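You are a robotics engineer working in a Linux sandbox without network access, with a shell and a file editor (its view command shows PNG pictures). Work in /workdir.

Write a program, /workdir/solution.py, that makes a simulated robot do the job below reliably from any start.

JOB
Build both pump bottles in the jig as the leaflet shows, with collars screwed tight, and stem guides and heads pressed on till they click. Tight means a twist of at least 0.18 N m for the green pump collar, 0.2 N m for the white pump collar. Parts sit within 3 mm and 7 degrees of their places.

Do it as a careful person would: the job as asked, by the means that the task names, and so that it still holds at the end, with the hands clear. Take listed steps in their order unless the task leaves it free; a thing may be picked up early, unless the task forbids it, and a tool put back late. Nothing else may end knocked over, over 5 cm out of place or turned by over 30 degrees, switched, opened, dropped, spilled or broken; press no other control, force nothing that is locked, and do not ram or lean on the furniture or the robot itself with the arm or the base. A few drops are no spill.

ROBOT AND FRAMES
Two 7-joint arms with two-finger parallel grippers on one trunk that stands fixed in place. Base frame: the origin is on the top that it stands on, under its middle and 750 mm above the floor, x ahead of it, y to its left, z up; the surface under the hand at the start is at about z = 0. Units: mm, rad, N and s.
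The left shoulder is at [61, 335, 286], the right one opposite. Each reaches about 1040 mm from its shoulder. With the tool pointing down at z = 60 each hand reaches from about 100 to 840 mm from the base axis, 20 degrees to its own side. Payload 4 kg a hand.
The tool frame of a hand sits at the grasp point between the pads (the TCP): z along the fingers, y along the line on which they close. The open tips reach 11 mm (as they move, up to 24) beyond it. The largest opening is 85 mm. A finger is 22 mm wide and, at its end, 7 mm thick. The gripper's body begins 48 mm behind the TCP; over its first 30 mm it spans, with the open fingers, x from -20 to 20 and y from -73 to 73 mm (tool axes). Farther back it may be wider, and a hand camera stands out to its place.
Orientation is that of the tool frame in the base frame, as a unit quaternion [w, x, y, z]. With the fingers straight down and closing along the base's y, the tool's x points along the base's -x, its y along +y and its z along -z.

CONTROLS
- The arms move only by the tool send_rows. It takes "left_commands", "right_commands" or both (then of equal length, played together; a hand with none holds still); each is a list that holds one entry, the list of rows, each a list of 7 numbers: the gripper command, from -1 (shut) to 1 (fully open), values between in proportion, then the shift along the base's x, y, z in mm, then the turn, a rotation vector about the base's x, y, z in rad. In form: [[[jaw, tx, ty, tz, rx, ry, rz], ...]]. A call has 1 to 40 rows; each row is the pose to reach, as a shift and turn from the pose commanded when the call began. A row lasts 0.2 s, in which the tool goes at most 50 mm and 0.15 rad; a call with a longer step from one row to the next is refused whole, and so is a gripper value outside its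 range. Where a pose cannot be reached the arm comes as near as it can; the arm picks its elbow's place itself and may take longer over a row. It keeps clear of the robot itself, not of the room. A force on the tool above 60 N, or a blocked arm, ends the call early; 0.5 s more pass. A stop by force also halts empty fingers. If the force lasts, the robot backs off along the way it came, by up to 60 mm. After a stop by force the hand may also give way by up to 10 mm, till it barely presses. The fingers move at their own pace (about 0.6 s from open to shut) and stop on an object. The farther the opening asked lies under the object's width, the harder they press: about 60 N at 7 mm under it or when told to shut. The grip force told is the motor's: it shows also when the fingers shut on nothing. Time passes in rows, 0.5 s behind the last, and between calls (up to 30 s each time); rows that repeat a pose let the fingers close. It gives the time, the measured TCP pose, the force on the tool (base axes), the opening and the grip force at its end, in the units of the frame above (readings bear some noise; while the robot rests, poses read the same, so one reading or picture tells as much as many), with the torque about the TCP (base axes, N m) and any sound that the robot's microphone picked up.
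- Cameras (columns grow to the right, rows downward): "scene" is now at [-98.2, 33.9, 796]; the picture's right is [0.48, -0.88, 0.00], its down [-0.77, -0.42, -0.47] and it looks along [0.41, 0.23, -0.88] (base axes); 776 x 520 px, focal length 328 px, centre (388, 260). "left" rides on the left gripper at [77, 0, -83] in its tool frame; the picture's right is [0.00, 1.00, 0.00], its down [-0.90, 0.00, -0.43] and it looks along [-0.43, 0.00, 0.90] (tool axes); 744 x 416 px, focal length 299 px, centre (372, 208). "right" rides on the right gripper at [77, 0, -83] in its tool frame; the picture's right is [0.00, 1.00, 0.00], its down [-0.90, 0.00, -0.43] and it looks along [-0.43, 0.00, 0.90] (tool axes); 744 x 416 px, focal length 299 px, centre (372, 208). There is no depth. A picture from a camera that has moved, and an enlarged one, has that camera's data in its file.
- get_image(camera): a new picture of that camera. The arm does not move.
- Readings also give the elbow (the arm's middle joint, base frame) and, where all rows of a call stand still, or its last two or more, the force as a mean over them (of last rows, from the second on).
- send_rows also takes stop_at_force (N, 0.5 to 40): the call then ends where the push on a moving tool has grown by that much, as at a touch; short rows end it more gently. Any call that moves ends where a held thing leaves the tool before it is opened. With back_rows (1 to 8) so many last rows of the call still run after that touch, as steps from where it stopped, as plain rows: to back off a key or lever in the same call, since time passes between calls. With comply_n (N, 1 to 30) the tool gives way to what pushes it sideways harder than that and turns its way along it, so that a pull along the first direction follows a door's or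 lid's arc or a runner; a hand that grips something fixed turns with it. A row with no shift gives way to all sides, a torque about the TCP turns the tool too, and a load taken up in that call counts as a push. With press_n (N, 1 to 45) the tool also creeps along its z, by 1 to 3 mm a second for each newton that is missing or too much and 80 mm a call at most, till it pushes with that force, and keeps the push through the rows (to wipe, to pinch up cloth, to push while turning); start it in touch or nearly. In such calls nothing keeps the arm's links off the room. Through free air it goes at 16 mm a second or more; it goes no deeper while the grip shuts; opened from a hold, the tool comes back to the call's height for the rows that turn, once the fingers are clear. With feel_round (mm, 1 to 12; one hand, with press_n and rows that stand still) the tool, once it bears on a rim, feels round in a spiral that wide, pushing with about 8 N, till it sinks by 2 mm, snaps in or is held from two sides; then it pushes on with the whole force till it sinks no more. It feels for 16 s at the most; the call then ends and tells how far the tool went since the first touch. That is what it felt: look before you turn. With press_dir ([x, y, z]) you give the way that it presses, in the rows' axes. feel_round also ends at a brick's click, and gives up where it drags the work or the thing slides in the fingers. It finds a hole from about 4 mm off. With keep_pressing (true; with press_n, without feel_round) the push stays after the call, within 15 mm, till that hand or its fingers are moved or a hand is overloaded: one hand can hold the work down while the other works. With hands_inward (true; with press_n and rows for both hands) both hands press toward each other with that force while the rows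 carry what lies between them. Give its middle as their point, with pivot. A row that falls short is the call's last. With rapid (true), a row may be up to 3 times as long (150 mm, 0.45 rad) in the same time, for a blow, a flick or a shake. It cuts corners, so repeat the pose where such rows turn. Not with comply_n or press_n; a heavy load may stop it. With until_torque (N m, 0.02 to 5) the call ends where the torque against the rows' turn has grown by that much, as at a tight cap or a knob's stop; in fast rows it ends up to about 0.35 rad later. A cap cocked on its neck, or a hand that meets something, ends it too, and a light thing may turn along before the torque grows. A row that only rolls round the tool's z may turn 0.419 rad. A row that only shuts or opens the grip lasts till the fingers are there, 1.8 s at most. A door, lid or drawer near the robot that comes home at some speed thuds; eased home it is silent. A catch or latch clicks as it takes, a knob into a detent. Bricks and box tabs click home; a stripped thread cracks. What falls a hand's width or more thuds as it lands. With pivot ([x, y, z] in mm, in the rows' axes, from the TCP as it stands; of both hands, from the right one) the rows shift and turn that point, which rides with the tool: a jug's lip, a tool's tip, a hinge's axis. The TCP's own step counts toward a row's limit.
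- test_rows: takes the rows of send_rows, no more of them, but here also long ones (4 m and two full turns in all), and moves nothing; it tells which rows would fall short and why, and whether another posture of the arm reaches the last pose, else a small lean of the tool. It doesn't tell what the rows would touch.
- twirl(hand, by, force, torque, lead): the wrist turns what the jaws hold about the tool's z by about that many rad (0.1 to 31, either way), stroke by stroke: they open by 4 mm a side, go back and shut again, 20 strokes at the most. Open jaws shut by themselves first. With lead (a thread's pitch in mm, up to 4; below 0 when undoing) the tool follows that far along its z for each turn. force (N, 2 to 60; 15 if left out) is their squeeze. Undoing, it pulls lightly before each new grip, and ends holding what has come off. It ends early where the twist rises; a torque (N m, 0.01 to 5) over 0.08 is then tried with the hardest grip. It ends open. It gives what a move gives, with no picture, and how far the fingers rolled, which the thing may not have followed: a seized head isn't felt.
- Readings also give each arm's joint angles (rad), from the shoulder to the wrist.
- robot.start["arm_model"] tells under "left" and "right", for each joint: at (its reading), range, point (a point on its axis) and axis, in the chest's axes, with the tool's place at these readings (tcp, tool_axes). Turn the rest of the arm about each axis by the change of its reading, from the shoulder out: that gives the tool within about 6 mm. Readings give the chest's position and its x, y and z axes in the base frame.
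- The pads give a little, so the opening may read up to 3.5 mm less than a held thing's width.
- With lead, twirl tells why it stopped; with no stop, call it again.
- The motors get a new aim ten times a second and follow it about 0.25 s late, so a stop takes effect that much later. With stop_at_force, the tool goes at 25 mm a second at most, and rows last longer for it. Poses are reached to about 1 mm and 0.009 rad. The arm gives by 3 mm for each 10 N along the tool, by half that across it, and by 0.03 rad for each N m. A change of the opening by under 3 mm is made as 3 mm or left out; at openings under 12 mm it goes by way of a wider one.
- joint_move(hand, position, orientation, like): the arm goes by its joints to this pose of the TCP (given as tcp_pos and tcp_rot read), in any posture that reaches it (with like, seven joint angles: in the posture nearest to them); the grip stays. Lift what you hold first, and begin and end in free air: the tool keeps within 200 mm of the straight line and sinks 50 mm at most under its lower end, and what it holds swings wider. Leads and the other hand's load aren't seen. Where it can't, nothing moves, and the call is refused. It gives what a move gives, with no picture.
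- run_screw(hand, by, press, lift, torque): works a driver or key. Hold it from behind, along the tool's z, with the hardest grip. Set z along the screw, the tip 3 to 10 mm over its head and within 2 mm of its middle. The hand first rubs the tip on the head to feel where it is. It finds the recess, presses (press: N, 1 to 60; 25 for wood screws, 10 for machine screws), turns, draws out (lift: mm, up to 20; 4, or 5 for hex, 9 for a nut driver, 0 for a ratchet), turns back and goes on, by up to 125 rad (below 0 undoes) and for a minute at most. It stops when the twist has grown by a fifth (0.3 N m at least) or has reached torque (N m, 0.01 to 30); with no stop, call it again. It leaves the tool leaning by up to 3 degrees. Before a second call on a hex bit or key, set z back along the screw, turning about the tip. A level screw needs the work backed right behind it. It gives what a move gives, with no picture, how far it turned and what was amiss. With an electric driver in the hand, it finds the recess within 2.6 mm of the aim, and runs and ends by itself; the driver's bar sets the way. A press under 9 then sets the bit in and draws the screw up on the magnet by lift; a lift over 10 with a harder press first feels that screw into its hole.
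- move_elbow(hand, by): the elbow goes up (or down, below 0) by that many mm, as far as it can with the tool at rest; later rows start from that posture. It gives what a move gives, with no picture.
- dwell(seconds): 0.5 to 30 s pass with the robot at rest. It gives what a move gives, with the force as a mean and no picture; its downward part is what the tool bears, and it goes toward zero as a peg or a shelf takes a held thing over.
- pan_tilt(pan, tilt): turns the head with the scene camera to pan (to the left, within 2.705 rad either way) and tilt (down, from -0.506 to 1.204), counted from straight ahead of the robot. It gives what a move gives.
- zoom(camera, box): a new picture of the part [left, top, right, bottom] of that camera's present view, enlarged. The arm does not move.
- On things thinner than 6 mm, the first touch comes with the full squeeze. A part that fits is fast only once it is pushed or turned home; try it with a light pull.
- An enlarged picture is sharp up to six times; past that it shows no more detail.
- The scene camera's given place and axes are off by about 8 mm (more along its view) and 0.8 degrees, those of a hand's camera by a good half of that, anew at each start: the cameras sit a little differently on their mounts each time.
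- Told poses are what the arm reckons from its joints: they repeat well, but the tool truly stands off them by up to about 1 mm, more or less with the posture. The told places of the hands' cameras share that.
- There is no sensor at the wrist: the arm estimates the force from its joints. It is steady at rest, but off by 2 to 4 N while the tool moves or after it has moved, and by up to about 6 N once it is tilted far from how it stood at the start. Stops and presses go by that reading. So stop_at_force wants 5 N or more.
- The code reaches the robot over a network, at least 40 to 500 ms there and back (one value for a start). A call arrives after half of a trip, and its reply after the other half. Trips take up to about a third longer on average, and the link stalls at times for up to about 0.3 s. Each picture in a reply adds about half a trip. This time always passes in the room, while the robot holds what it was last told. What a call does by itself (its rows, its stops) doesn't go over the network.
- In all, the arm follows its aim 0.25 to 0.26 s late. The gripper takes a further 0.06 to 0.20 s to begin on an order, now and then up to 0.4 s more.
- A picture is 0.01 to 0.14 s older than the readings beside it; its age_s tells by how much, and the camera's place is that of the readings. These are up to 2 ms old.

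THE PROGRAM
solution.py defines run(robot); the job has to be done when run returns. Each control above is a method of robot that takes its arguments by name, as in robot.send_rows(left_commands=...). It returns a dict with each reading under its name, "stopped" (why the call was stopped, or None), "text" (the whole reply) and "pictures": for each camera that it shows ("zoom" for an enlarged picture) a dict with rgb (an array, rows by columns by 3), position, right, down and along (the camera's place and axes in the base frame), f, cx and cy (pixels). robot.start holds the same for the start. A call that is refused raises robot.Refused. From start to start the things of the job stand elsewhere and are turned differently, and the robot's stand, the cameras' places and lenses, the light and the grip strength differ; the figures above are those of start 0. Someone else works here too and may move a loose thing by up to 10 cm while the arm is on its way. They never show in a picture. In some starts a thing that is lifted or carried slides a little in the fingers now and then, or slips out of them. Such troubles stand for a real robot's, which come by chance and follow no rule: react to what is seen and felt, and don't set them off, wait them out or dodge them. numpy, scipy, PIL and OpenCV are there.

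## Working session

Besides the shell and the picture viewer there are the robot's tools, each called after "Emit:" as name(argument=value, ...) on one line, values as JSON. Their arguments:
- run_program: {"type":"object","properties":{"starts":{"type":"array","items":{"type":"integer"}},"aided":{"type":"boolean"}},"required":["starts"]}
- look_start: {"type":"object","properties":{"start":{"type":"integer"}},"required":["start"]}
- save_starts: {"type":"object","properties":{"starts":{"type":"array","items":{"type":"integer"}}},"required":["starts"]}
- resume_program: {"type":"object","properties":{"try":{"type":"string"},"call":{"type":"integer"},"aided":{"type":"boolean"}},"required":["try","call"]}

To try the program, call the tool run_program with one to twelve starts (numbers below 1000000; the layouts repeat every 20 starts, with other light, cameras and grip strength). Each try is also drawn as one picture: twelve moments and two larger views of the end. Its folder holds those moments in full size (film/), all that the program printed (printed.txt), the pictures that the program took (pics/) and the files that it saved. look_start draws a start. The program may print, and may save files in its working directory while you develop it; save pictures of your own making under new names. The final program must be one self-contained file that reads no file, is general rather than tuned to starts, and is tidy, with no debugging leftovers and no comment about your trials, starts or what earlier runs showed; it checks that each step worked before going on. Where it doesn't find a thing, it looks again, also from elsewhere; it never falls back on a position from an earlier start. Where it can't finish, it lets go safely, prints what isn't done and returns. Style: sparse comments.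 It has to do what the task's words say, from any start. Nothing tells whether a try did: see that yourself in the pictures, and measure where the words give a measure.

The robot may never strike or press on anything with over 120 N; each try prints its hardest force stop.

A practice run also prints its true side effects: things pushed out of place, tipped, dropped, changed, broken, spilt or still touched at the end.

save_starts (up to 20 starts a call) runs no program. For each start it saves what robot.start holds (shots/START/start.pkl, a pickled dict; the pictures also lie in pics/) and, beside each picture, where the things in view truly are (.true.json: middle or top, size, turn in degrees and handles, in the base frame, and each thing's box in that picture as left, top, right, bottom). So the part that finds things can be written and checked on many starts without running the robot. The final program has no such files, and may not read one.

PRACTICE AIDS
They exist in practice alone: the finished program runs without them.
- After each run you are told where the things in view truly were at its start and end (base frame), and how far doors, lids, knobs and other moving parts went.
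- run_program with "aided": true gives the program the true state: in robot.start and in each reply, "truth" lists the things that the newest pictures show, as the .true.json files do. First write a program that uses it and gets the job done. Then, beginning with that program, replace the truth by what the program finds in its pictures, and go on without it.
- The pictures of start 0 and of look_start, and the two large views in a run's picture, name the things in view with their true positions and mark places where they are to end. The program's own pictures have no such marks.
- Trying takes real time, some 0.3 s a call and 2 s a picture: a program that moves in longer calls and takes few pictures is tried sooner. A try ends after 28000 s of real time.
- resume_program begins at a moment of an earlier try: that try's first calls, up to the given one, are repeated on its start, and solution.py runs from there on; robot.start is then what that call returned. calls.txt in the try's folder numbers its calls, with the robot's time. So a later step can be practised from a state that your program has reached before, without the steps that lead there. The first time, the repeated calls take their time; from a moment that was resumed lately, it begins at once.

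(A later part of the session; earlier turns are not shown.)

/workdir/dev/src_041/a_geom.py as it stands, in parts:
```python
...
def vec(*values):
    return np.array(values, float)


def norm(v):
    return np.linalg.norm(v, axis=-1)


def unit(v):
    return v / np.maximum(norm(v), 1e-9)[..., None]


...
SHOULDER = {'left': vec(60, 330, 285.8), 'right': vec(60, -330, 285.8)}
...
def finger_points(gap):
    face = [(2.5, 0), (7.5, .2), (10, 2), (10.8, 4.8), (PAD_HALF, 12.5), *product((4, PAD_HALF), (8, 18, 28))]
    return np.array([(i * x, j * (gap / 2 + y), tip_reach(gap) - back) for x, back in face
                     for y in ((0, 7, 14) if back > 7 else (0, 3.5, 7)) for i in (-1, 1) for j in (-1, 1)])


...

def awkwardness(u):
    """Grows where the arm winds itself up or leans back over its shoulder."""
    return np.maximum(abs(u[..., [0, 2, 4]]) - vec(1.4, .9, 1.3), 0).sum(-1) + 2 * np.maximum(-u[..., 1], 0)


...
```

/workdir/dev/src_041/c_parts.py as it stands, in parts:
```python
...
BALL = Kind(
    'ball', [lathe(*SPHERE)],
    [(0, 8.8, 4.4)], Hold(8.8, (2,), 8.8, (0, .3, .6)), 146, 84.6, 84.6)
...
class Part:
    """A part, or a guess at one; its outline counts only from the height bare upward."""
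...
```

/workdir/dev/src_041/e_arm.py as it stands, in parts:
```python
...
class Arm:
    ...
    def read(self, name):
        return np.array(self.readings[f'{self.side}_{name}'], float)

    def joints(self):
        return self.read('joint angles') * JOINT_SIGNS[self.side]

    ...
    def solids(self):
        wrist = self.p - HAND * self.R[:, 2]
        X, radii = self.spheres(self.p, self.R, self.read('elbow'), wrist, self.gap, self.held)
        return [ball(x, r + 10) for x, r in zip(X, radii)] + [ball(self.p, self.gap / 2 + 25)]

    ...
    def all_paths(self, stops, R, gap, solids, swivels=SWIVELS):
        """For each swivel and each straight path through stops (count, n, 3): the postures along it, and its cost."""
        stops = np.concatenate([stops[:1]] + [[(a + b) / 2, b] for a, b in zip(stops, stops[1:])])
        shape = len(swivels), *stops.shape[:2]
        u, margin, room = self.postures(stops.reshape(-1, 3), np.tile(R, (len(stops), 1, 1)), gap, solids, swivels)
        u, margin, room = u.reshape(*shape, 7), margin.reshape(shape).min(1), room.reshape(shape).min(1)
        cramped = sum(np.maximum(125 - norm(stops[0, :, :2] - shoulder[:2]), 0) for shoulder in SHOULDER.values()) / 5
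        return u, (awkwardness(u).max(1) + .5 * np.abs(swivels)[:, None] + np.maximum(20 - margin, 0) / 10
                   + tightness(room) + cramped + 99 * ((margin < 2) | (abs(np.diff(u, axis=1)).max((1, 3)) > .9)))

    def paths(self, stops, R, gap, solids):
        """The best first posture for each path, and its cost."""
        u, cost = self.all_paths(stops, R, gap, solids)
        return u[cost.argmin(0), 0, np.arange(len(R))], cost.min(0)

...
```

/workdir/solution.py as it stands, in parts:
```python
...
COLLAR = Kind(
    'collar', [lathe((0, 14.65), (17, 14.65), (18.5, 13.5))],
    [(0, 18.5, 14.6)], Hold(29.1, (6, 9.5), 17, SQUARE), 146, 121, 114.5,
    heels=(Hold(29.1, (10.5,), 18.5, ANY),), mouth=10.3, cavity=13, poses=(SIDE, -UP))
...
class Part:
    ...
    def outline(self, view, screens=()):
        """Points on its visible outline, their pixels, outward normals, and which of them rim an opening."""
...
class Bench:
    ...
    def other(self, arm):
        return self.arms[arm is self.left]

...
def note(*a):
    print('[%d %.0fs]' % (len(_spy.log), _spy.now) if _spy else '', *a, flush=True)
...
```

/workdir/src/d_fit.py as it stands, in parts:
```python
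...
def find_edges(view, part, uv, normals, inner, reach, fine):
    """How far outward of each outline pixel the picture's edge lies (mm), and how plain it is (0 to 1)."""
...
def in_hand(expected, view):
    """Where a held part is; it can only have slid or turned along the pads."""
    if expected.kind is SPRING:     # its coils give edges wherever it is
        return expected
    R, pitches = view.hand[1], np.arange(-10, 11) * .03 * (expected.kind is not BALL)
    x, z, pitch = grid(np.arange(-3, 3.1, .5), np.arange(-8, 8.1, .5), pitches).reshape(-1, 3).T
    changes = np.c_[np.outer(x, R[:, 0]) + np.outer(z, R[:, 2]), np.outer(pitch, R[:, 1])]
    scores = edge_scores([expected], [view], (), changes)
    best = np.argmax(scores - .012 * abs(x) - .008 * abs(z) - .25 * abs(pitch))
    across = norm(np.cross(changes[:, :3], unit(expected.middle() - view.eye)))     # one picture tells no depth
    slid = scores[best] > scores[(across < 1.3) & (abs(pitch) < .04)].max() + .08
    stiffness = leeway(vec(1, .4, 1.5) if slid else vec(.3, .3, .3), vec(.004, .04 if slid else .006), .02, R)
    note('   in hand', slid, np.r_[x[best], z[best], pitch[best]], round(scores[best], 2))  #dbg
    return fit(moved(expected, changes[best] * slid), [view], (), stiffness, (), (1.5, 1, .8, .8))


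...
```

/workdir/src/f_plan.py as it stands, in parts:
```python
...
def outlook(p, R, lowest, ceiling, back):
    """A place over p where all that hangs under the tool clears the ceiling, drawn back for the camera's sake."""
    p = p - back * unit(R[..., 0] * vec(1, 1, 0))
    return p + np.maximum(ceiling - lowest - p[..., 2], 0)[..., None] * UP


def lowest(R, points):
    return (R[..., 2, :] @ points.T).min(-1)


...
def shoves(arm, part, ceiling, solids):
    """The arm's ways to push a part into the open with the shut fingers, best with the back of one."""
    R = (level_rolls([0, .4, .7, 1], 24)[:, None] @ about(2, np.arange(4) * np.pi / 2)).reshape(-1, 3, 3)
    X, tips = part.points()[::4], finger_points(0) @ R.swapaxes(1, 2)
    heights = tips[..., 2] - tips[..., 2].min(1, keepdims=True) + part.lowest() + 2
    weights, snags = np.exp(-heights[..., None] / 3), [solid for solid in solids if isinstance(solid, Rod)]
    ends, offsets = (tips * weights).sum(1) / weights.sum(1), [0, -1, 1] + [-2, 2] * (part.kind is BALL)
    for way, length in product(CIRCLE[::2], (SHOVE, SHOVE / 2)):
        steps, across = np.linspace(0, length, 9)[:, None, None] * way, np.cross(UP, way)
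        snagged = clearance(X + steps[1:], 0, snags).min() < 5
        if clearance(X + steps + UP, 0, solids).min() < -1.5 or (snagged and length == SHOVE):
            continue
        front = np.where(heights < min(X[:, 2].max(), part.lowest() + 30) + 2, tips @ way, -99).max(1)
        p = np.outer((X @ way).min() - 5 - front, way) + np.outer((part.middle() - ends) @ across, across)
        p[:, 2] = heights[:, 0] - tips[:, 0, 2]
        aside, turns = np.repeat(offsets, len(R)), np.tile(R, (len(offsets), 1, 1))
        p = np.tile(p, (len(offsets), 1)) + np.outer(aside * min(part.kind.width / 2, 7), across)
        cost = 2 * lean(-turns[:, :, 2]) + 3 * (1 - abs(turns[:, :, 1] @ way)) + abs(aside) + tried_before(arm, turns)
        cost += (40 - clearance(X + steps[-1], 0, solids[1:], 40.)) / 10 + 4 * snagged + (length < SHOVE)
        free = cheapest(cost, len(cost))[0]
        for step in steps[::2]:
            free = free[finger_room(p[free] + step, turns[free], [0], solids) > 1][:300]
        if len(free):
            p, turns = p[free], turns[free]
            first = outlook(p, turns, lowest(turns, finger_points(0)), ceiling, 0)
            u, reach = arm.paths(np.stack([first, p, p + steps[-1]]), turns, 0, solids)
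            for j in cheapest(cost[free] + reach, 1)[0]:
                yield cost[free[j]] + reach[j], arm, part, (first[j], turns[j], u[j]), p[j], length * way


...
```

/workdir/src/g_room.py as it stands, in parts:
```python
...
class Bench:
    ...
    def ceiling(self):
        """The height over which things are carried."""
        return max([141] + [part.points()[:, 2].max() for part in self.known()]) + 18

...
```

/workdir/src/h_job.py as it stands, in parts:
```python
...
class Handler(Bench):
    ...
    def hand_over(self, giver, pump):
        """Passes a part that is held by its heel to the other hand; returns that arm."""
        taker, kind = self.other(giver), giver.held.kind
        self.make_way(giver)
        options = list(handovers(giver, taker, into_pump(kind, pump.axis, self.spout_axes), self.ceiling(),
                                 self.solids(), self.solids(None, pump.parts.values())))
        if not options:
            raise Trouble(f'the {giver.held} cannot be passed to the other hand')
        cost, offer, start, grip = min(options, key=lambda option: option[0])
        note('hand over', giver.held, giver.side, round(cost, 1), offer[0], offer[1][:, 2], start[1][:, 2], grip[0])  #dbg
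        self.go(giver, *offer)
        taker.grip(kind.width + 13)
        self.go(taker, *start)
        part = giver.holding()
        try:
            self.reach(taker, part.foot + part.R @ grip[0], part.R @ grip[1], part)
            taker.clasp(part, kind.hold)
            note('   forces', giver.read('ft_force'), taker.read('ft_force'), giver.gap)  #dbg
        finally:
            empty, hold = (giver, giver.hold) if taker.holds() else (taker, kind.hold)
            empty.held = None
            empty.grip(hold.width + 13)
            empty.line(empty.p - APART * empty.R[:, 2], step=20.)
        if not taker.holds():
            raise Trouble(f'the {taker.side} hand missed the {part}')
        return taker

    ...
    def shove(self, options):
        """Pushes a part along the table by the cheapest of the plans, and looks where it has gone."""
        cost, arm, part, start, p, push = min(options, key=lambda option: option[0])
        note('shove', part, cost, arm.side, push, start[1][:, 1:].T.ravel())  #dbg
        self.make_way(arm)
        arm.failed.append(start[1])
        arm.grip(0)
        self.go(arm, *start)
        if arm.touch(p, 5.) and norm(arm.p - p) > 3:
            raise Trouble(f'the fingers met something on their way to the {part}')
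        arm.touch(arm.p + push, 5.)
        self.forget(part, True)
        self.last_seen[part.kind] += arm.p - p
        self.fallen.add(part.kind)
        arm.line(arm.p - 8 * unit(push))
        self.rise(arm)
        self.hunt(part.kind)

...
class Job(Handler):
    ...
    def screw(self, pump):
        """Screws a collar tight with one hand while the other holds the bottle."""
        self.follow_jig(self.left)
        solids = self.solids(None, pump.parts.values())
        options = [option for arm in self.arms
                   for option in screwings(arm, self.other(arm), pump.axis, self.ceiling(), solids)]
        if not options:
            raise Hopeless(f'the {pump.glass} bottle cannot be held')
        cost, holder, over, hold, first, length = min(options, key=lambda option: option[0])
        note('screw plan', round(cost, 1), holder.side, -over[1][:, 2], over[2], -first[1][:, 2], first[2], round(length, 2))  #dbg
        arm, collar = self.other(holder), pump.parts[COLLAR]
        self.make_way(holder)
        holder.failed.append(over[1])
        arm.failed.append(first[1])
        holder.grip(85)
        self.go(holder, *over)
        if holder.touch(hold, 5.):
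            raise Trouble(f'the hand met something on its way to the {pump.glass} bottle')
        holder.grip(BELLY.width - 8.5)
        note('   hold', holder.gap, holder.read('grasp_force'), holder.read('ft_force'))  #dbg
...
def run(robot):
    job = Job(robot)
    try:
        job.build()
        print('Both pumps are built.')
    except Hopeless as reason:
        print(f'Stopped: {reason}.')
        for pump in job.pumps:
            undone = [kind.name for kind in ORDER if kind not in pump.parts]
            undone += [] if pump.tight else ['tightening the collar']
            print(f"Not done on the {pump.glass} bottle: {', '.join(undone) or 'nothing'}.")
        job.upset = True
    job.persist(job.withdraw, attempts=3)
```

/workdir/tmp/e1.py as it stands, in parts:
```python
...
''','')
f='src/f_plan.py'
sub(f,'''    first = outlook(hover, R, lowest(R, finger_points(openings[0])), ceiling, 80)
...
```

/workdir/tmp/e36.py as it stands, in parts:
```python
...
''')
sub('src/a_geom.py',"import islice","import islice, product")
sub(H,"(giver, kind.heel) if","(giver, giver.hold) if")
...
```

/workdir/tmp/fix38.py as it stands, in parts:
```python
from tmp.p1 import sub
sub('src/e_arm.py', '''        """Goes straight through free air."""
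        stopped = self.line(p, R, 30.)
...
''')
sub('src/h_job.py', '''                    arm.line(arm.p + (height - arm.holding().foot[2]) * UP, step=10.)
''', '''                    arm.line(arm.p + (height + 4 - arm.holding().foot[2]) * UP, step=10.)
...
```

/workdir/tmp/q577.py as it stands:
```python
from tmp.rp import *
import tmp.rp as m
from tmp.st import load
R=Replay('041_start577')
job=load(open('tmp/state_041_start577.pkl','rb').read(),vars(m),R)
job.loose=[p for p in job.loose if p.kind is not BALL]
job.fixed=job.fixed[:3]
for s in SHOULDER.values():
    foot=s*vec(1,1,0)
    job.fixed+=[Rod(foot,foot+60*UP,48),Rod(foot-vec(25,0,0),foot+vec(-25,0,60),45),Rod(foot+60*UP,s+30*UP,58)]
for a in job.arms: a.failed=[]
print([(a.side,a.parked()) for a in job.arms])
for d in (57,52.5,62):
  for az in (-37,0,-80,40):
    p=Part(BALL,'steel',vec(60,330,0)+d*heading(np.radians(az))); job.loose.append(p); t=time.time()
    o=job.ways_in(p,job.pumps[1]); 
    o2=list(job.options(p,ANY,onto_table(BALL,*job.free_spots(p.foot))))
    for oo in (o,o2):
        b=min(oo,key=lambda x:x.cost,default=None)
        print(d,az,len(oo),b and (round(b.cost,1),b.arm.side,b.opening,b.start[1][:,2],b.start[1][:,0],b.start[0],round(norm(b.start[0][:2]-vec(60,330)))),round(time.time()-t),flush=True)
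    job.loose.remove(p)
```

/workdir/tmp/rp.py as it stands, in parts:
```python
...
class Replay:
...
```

```bash
cd /workdir; cp dev/src_041/f_plan.py dev/src_041/h_job.py src/; python3 - <<'E'
from tmp.p1 import *
sub('src/f_plan.py',"""            first = outlook(p, turns, lowest(turns, finger_points(0)), ceiling, 0)
            u, reach = arm.paths(np.stack([first, p, p + steps[-1]]), turns, 0, solids)
""","""            first = off_shoulders(outlook(p, turns, lowest(turns, finger_points(0)), ceiling, 0))
            u, reach = arm.paths(np.stack([first, p, p + steps[-1]]), turns, 0, solids)
""")
sub('src/e_arm.py',"""        cramped = sum(np.maximum(125 - norm(stops[0, :, :2] - shoulder[:2]), 0) for shoulder in SHOULDER.values()) / 5
""","""        cramped = norm(off_shoulders(stops[0]) - stops[0]) / 5
""")
sub('src/a_geom.py',"""def awkwardness(u):""",'''def off_shoulders(p):
    """The nearest places that are far enough from the shoulders to be reached by a move of the joints."""
    ways = [(p - shoulder) * vec(1, 1, 0) for shoulder in SHOULDER.values()]
    return p + sum(unit(way) * np.maximum(125 - norm(way), 0)[:, None] for way in ways)


def awkwardness(u):''')
E
sed -n '/^def unit/,/^def [a-z]*(/p' src/a_geom.py | head; cat > tmp/q577c.py <<'E'
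exec(open('tmp/q577.py').read().split("for d in (57")[0])
p=Part(BALL,'steel',vec(106,296.5,0)); job.loose.append(p)
sh=[x for a in job.arms for x in shoves(a,p,job.ceiling(),job.solids(None,[p]))]
for s in sorted(sh,key=lambda x:x[0]): print(round(s[0],1),s[1].side,s[3][0],s[3][1][:,2],s[4],s[5])
E
python3 -m tmp.q577c; sh mk.sh dev dev/res577.py
```

```text
def unit(v):
    return v / np.maximum(norm(v), 1e-9)[..., None]


def heading(angle):
[('left', np.False_), ('right', np.True_)]
6.7 right [177.97 288.67 181.3 ] [-0.22  0.81 -0.54] [130.82 305.19  22.39] [-47.5  -82.27   0.  ]
7.0 left [178.83 291.2  181.3 ] [-0.42  0.73 -0.54] [133.46 306.01  22.39] [-47.5  -82.27   0.  ]
7.1 right [125.15 223.32 181.3 ] [-0.22  0.81 -0.54] [100.34 263.94  22.39] [33.59 33.59  0.  ]
7.9 left [125.15 223.32 181.3 ] [-0.22  0.81 -0.54] [100.34 263.94  22.39] [33.59 33.59  0.  ]
8.1 right [125.15 223.32 181.3 ] [-0.22  0.81 -0.54] [100.34 263.94  22.39] [67.18 67.18  0.  ]
8.9 left [125.15 223.32 181.3 ] [-0.22  0.81 -0.54] [100.34 263.94  22.39] [67.18 67.18  0.  ]
9.1 right [177.97 288.67 181.3 ] [-0.22  0.81 -0.54] [130.82 305.19  22.39] [-23.75 -41.14   0.  ]
9.4 left [178.83 291.2  181.3 ] [-0.42  0.73 -0.54] [133.46 306.01  22.39] [-23.75 -41.14   0.  ]
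2516 lines
```

Emit:
resume_program(try="041_start577", call=254, aided=true)

```text
start 577: the program ran to its end; ended at 1201 s after 107 calls; force stops 0; side effects: none; picture: runs/044_start577/film.png
truly, at the start (base frame, mm): empty blue bottle middle [280.0, 423.0, 67.0], turned -5.0 degrees; pump chamber middle [430.0, 483.0, 78.0], turned -5.0 degrees; valve ball middle [252.0, 85.0, 17.0], turned 0.0 degrees; pump spring middle [290.0, -25.0, 15.0], turned -103.0 degrees; pump piston middle [338.0, 54.0, 33.0], turned -86.0 degrees; empty brown bottle middle [335.0, 492.0, 67.0], turned -5.0 degrees; pump chamber middle [424.0, 413.0, 78.0], turned -5.0 degrees; valve ball middle [252.0, 25.0, 17.0], turned 0.0 degrees; pump spring middle [245.0, 53.0, 21.0], turned 25.0 degrees; pump piston middle [301.0, 37.0, 33.0], turned -54.0 degrees; green pump collar middle [337.0, -25.0, 9.0], turned 174.0 degrees; green stem guide middle [373.0, 57.0, 12.0], turned 169.0 degrees; green spout head middle [452.0, 37.0, 23.0], turned -90.0 degrees; white pump collar middle [334.0, 126.0, 14.0], turned -2.0 degrees; white stem guide middle [391.0, 117.0, 12.0], turned -69.0 degrees; white spout head middle [452.0, 97.0, 23.0], turned -90.0 degrees
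truly, at the end (base frame, mm): empty blue bottle middle [277.0, 297.0, 69.0], turned -35.0 degrees; pump chamber middle [279.0, 202.0, 80.0], turned -21.0 degrees; valve ball middle [102.0, 299.0, 5.0], turned -47.0 degrees; pump spring middle [290.0, -25.0, 15.0], turned -103.0 degrees; pump piston middle [338.0, 54.0, 33.0], turned -86.0 degrees; empty brown bottle middle [279.0, 202.0, 69.0], turned -50.0 degrees; pump chamber middle [278.0, 296.0, 80.0], turned -19.0 degrees; pump spring middle [245.0, 53.0, 21.0], turned 25.0 degrees; pump piston middle [301.0, 37.0, 33.0], turned -54.0 degrees; green pump collar middle [337.0, -25.0, 9.0], turned 174.0 degrees; green stem guide middle [373.0, 57.0, 12.0], turned 169.0 degrees; green spout head middle [452.0, 37.0, 23.0], turned -90.0 degrees; white pump collar middle [439.0, 210.0, 9.0], turned 0.0 degrees; white stem guide middle [391.0, 117.0, 12.0], turned -69.0 degrees; white spout head middle [452.0, 97.0, 23.0], turned -90.0 degrees
truly, parts that move: black spray button slides from 0 (shut) to 6 (open) mm: -0 at the start, -0 to -0 on the way, -0 at the end; pink spray button slides from 0 (shut) to 6 (open) mm: -0 at the start, -0 to -0 on the way, -0 at the end; white spray button slides from 0 (shut) to 6 (open) mm: -0 at the start, -0 to -0 on the way, -0 at the end
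[105 1164s] DONE False
[108 1201s] cpu 423
```

```bash
cd /workdir; grep -v -E "board|whole|warmth|\] ball " runs/044_start577/out.txt | cut -c1-250
```

```text
[12 700s] strays [(array([105.95, 296.53,  -0.  ]), np.float32(1.0)), (array([113.75, 146.41,   0.  ]), np.float32(0.23)), (array([185.49, 444.4 ,  -0.  ]), np.float32(0.18)), (array([ 15.92, 149.79,  -0.  ]), np.float32(0.16)), (array([ 42.54, 145.7
[12 700s] found ball [105.95 296.53  -0.  ] [0. 0. 1.] 1.0
[12 700s] shove ball 6.712846640297086 right [-47.5  -82.27   0.  ] [ 0.97  0.26  0.   -0.22  0.81 -0.54]
[29 789s] strays [(array([128.04,  40.88,  -0.  ]), np.float32(0.23)), (array([  8.7 , 373.64,   0.  ]), np.float32(0.19)), (array([170.95, 207.76,  -0.  ]), np.float32(0.18)), (array([222.24,  92.26,  -0.  ]), np.float32(0.18)), (array([101.94, 293.
[38 819s] strays [(array([154.48,  82.47,  -0.  ]), np.float32(0.22)), (array([529.96,  78.58,  -0.  ]), np.float32(0.21)), (array([305.95, -13.48,  -0.  ]), np.float32(0.18)), (array([385.38, -72.18,  -0.  ]), np.float32(0.16)), (array([505.86,  94.
[48 848s] strays [(array([ 99.86, 293.06,  -0.  ]), np.float32(1.0)), (array([154.56,  85.19,   0.  ]), np.float32(0.36)), (array([286.26, 233.08,  32.  ]), np.float32(0.33)), (array([505.97,  97.87,  -0.  ]), np.float32(0.22)), (array([215.05, 333.6
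[48 848s] found ball [ 99.86 293.06  -0.  ] [0. 0. 1.] 1.0
[48 848s] shove ball 12.011371196126543 left [33.59 33.59  0.  ] [ 0.87  0.5   0.   -0.42  0.73 -0.54]
[63 932s] strays [(array([101.74, 298.57,  -0.  ]), np.float32(1.0)), (array([231.06, 475.19,   0.  ]), np.float32(0.32)), (array([ -7.53, 465.58,  -0.  ]), np.float32(0.21)), (array([170.95, 209.15,  -0.  ]), np.float32(0.2)), (array([341.23, 317.15
[63 932s] found ball [101.74 298.57  -0.  ] [0. 0. 1.] 1.0
the ball cannot be gripped
[63 932s] TROUBLE 
[75 992s] strays [(array([101.8 , 298.67,  -0.  ]), np.float32(1.0)), (array([ 41.52, 147.56,   0.  ]), np.float32(0.25)), (array([146.55, 159.56,  -0.  ]), np.float32(0.25)), (array([114.18, 145.72,   0.  ]), np.float32(0.21)), (array([170.74, 208.0
[75 992s] found ball [101.8  298.67  -0.  ] [0. 0. 1.] 1.0
the ball cannot be gripped
[75 992s] TROUBLE 
[85 1049s] strays [(array([101.8 , 298.96,  -0.  ]), np.float32(1.0)), (array([ 41.48, 148.37,   0.  ]), np.float32(0.25)), (array([114.28, 146.66,   0.  ]), np.float32(0.22)), (array([186.2 , 444.33,   0.  ]), np.float32(0.19)), (array([145.56, 159.
[85 1049s] found ball [101.8  298.96  -0.  ] [0. 0. 1.] 1.0
the ball cannot be gripped
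[85 1049s] TROUBLE 
[95 1107s] strays [(array([101.6 , 298.81,  -0.  ]), np.float32(1.0)), (array([ 41.43, 148.31,   0.  ]), np.float32(0.26)), (array([114.38, 146.7 ,   0.  ]), np.float32(0.24)), (array([145.94, 159.79,   0.  ]), np.float32(0.21)), (array([171.03, 208.
[95 1107s] found ball [101.6  298.81  -0.  ] [0. 0. 1.] 1.0
the ball cannot be gripped
[95 1107s] TROUBLE 
[105 1164s] strays [(array([101.66, 299.01,  -0.  ]), np.float32(1.0)), (array([113.59, 146.6 ,  -0.  ]), np.float32(0.19)), (array([ 41.2 , 149.16,  -0.  ]), np.float32(0.16)), (array([145.86, 159.85,  -0.  ]), np.float32(0.16)), (array([173.7 , 132
[105 1164s] found ball [101.66 299.01  -0.  ] [0. 0. 1.] 1.0
the ball cannot be gripped
[105 1164s] TROUBLE 
[105 1164s] DONE False
[108 1201s] cpu 423
```

```bash
cd /workdir; cp dev/src_041/{a_geom,e_arm,f_plan,g_room,h_job}.py src/; diff -r src dev/src_041 -x __pycache__; sed -i 's/(across < 1.3)/(across < 1.2)/' src/d_fit.py; python3 -m tmp.q568b | grep -A1 "in hand"
sh mk.sh; grep -n -E "note\(|#dbg|traceback|pickle|open\(" solution.py; awk 'length>120' solution.py | wc -l; python3 -m pyflakes solution.py 2>&1 | head; grep -n "#" solution.py | grep -v "# -----" ; sed -n 1,75p solution.py
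```

```text
diff -r -x __pycache__ src/d_fit.py dev/src_041/d_fit.py
159,160c159
<     across = norm(np.cross(changes[:, :3], unit(expected.middle() - view.eye)))     # one picture tells no depth
<     slid = scores[best] > scores[(across < 1.3) & (abs(pitch) < .04)].max() + .08
---
>     slid = scores[best] > scores[(abs(x) < 1.1) & (abs(z) < 1.1) & (abs(pitch) < .04)].max() + .08
   in hand False [-2.5   4.   -0.06] 0.81
271 [-0.17 -0.2   0.23]
--
   in hand False [-2.    4.5  -0.03] 0.83
433 [-0.04 -0.32  0.24]
--
   in hand False [-2.    4.5  -0.03] 0.78
595 [-0.19 -0.13  0.11]
--
   in hand False [ 0.    0.   -0.06] 0.79
759 [-0.02 -0.12  0.1 ]
--
   in hand False [-1.    1.5  -0.06] 0.85
761 [-0.04  0.07  0.12]
2413 lines
0
python3.13: No module named pyflakes
401:    levels: tuple       # how far down the fingers may come, the best first
402:    top: float          # how far up the part has that width
403:    slants: tuple       # of the hand against the part's axis
410:    pieces: list        # convex, for its outline
411:    rods: list          # from, to and radius, for keeping clear of it
412:    hold: Hold          # from the top, for putting it in
413:    entry: float        # its foot's height over the table where it may first touch the pump,
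414:    rest: float         # where it is put down
415:    seat: float         # and where it ends
416:    heels: tuple = ()   # holds from the foot, for turning it over
417:    mouth: float = 0.   # the radii of its openings, at the top and at the foot
419:    poses: tuple = ()   # which way is up when it has fallen over
712:    if expected.kind is SPRING:     # its coils give edges wherever it is
719:    across = norm(np.cross(changes[:, :3], unit(expected.middle() - view.eye)))     # one picture tells no depth
1224:    start: tuple        # the pose and posture from which the hand first looks at the place
1225:    foot: np.ndarray    # where the part is put, and its axes there
1235:    grip: tuple         # the tool's place and axes in the part's frame
1237:    start: tuple        # the pose and posture from which the hand first looks at the part
1269:        useful &= R[:, 2, 0] < .3       # the camera must leave the part's top to the other hand
1498:ROUGH_BLOCKS = {    # to be kept clear of, from the jig's middle
"""Builds both pump bottles in the jig, following the leaflet."""
import copy
from contextlib import suppress
from dataclasses import dataclass
from itertools import islice, product

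import cv2
import numpy as np
from scipy import ndimage
from scipy.optimize import least_squares
from scipy.spatial.distance import cdist
from scipy.spatial.transform import Rotation

UP = np.array([0., 0., 1.])


class Trouble(Exception):
    """A step did not go as planned."""


# ---------------------------------------------------------------- geometry

def vec(*values):
    return np.array(values, float)


def norm(v):
    return np.linalg.norm(v, axis=-1)


def unit(v):
    return v / np.maximum(norm(v), 1e-9)[..., None]


def heading(angle):
    return np.stack([np.cos(angle), np.sin(angle), 0 * np.asarray(angle)], -1)


def turn(rotvec):
    rotvec = np.asarray(rotvec, float)
    return Rotation.from_rotvec(rotvec.reshape(-1, 3)).as_matrix().reshape(rotvec.shape + (3,))


def about(axis, angle):
    return turn(np.asarray(angle, float)[..., None] * np.eye(3)[axis])


def rotvec(R):
    return Rotation.from_matrix(R).as_rotvec()


def swing(a, b):
    """The smallest turn that takes direction a to direction b."""
    cross = np.cross(a, b)
    return turn(unit(cross + 1e-7 * vec(1, 0, 0)) * np.arctan2(norm(cross), (a * b).sum(-1))[..., None])


def lean(axis):
    return np.arccos(np.clip(axis[..., 2], -1, 1))


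def wrap(angle):
    return (angle + np.pi) % (2 * np.pi) - np.pi


def grid(*axes):
    return np.stack(np.meshgrid(*axes, indexing='ij'), -1).astype(float)


def apply(R, v):
    return (R @ v[..., None])[..., 0]


def cheapest(cost, count):
    """Indices of the lowest costs; 99 and more means impossible."""
```

```bash
cd /workdir; python3 - <<'E'
from tmp.p1 import *
sub('src/h_job.py',"""        print('Both pumps are built.')
""","""        twists = ' and '.join(f'{pump.twist:.2f}' for pump in job.pumps)
        print(f'Both pumps are built; the collars took {twists} N m.')
""")
E
sh mk.sh; cat > tmp/lint.py <<'E'
import ast,builtins,re,collections
s=open('solution.py').read(); t=ast.parse(s)
loads=collections.Counter(n.id for n in ast.walk(t) if isinstance(n,ast.Name) and isinstance(n.ctx,ast.Load))
attrs=collections.Counter(n.attr for n in ast.walk(t) if isinstance(n,ast.Attribute) and isinstance(n.ctx,ast.Load))
stores={n.id for n in ast.walk(t) if isinstance(n,ast.Name) and not isinstance(n.ctx,ast.Load)}
defs={n.name for n in ast.walk(t) if isinstance(n,(ast.FunctionDef,ast.ClassDef))}
args={n.arg for n in ast.walk(t) if isinstance(n,ast.arg)}
imps={(a.asname or a.name) for n in ast.walk(t) if isinstance(n,(ast.Import,ast.ImportFrom)) for a in n.names}
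exc={n.name for n in ast.walk(t) if isinstance(n,ast.ExceptHandler) and n.name}
print('undefined',[k for k in loads if k not in stores|defs|args|imps|exc and not hasattr(builtins,k)])
print('unused',[k for k in defs|imps|stores if not loads[k] and not attrs[k] and not k.startswith('_')])
print('unused attrs',{n.attr for n in ast.walk(t) if isinstance(n,ast.Attribute) and isinstance(n.ctx,ast.Store) and not attrs[n.attr]})
for f in ast.walk(t):
    if isinstance(f,ast.FunctionDef):
        L={n.id for n in ast.walk(f) if isinstance(n,ast.Name) and isinstance(n.ctx,ast.Load)}
        S={n.id for n in ast.walk(f) if isinstance(n,ast.Name) and isinstance(n.ctx,ast.Store)}|{a.arg for a in f.args.args}
        u=[k for k in S-L if k not in('_','self')]
        if u: print(f.name,u)
E
python3 tmp/lint.py
```

```text
2414 lines
undefined []
unused []
unused attrs set()
support ['X']
sharpness ['X']
hand_over ['cost']
shove ['cost']
screw ['cost', 'collar']
```

```bash
cd /workdir; sed -n '/^def support/,/^def [a-z_]*(part, views, screens):$/p' src/d_fit.py | head -30; sed -n '/^def sharpness/,/^$/p' src/d_fit.py
```

```text
def support(part, views, screens=()):
    """For each view, how well the part's colour fills its outline and ends there, and how many points tell."""
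    scores, counts = [], []
    for view in views:
        X, uv, normals, inner = part.outline(view, screens)
        uv, out = uv[~inner], normals[~inner] * view.scale(part.middle())
        across = uv[:, None] + out[:, None] * vec(-2.5, -1.2, 1.3, 2.5)[:, None]
        values = sample(view.maps[part.colour], across) if len(uv) else np.zeros((1, 4))
        scores.append(np.maximum(values[:, :2].mean(1) - values[:, 2:].mean(1), 0).mean())
        counts.append(len(uv))
    return vec(*scores), vec(*counts)


def sharpness(part, views, screens=()):
    """For each view, the share of the outline that lies on an edge."""
    shares = []
    for view in views:
        X, uv, normals, inner = part.outline(view, screens)
        shift, weight = find_edges(view, part, uv, normals, inner, 1.5, True) if len(uv) else (np.zeros(1), np.zeros(1))
        shares.append((weight * ramp(abs(shift), 1, .4)).mean())
    return vec(*shares)


def upside_down(part, view):
    """Whether a standing collar or guide, seen at a slant, shows the opening that belongs to its other end."""
    kind, upright = part.kind, part.R[2, 2] > 0
    centre = part.at(kind.height * upright)

    def step(radius):
        within, without = (sample(view.tones, view.project(centre + r * CIRCLE)) for r in (radius - .55, radius + .55))
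def sharpness(part, views, screens=()):
    """For each view, the share of the outline that lies on an edge."""
    shares = []
    for view in views:
        X, uv, normals, inner = part.outline(view, screens)
        shift, weight = find_edges(view, part, uv, normals, inner, 1.5, True) if len(uv) else (np.zeros(1), np.zeros(1))
        shares.append((weight * ramp(abs(shift), 1, .4)).mean())
    return vec(*shares)
```

```bash
cd /workdir; python3 - <<'E'
from tmp.p1 import *
sub('src/d_fit.py',"        X, uv, normals, inner = part.outline(view, screens)\n        uv, out","        _, uv, normals, inner = part.outline(view, screens)\n        uv, out")
sub('src/d_fit.py',"        X, uv, normals, inner = part.outline(view, screens)\n        shift, weight = find_edges(view, part, uv, normals, inner, 1.5, True)","        _, uv, normals, inner = part.outline(view, screens)\n        shift, weight = find_edges(view, part, uv, normals, inner, 1.5, True)")
f='src/h_job.py'
sub(f,"        cost, offer, start, grip = min(","        _, offer, start, grip = min(")
sub(f,"giver.side, round(cost, 1), offer","giver.side, round(_, 1), offer")
sub(f,"        cost, arm, part, start, p, push = min(","        _, arm, part, start, p, push = min(")
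sub(f,"note('shove', part, cost,","note('shove', part, _,")
sub(f,"        cost, holder, over, hold, first, length = min(","        _, holder, over, hold, first, length = min(")
sub(f,"note('screw plan', round(cost, 1),","note('screw plan', round(_, 1),")
sub(f,"        arm, collar = self.other(holder), pump.parts[COLLAR]\n","        arm = self.other(holder)\n")
E
sh mk.sh; python3 tmp/lint.py; grep -c -E "note\(|#dbg" solution.py; awk 'length>120' solution.py | wc -l; rm -rf dev/src_045; cp -r src dev/src_045; cp solution.py dev/solution_045.py
cat > tmp/smoke.py <<'E'
from tmp.rp import Replay, End
import solution, time
R=Replay('041_start570'); R.all=R.all[:125]; t=time.time()
try: solution.run(R)
except End as e: print('END',str(e)[:60], round(time.time()-t))
E
python3 -m tmp.smoke
```

```text
2414 lines
undefined []
unused []
unused attrs set()
0
0
END 125 send_rows {'left_commands': [[[-1.0, 0.0, 0.0, 5.0, 0.0, 163
```

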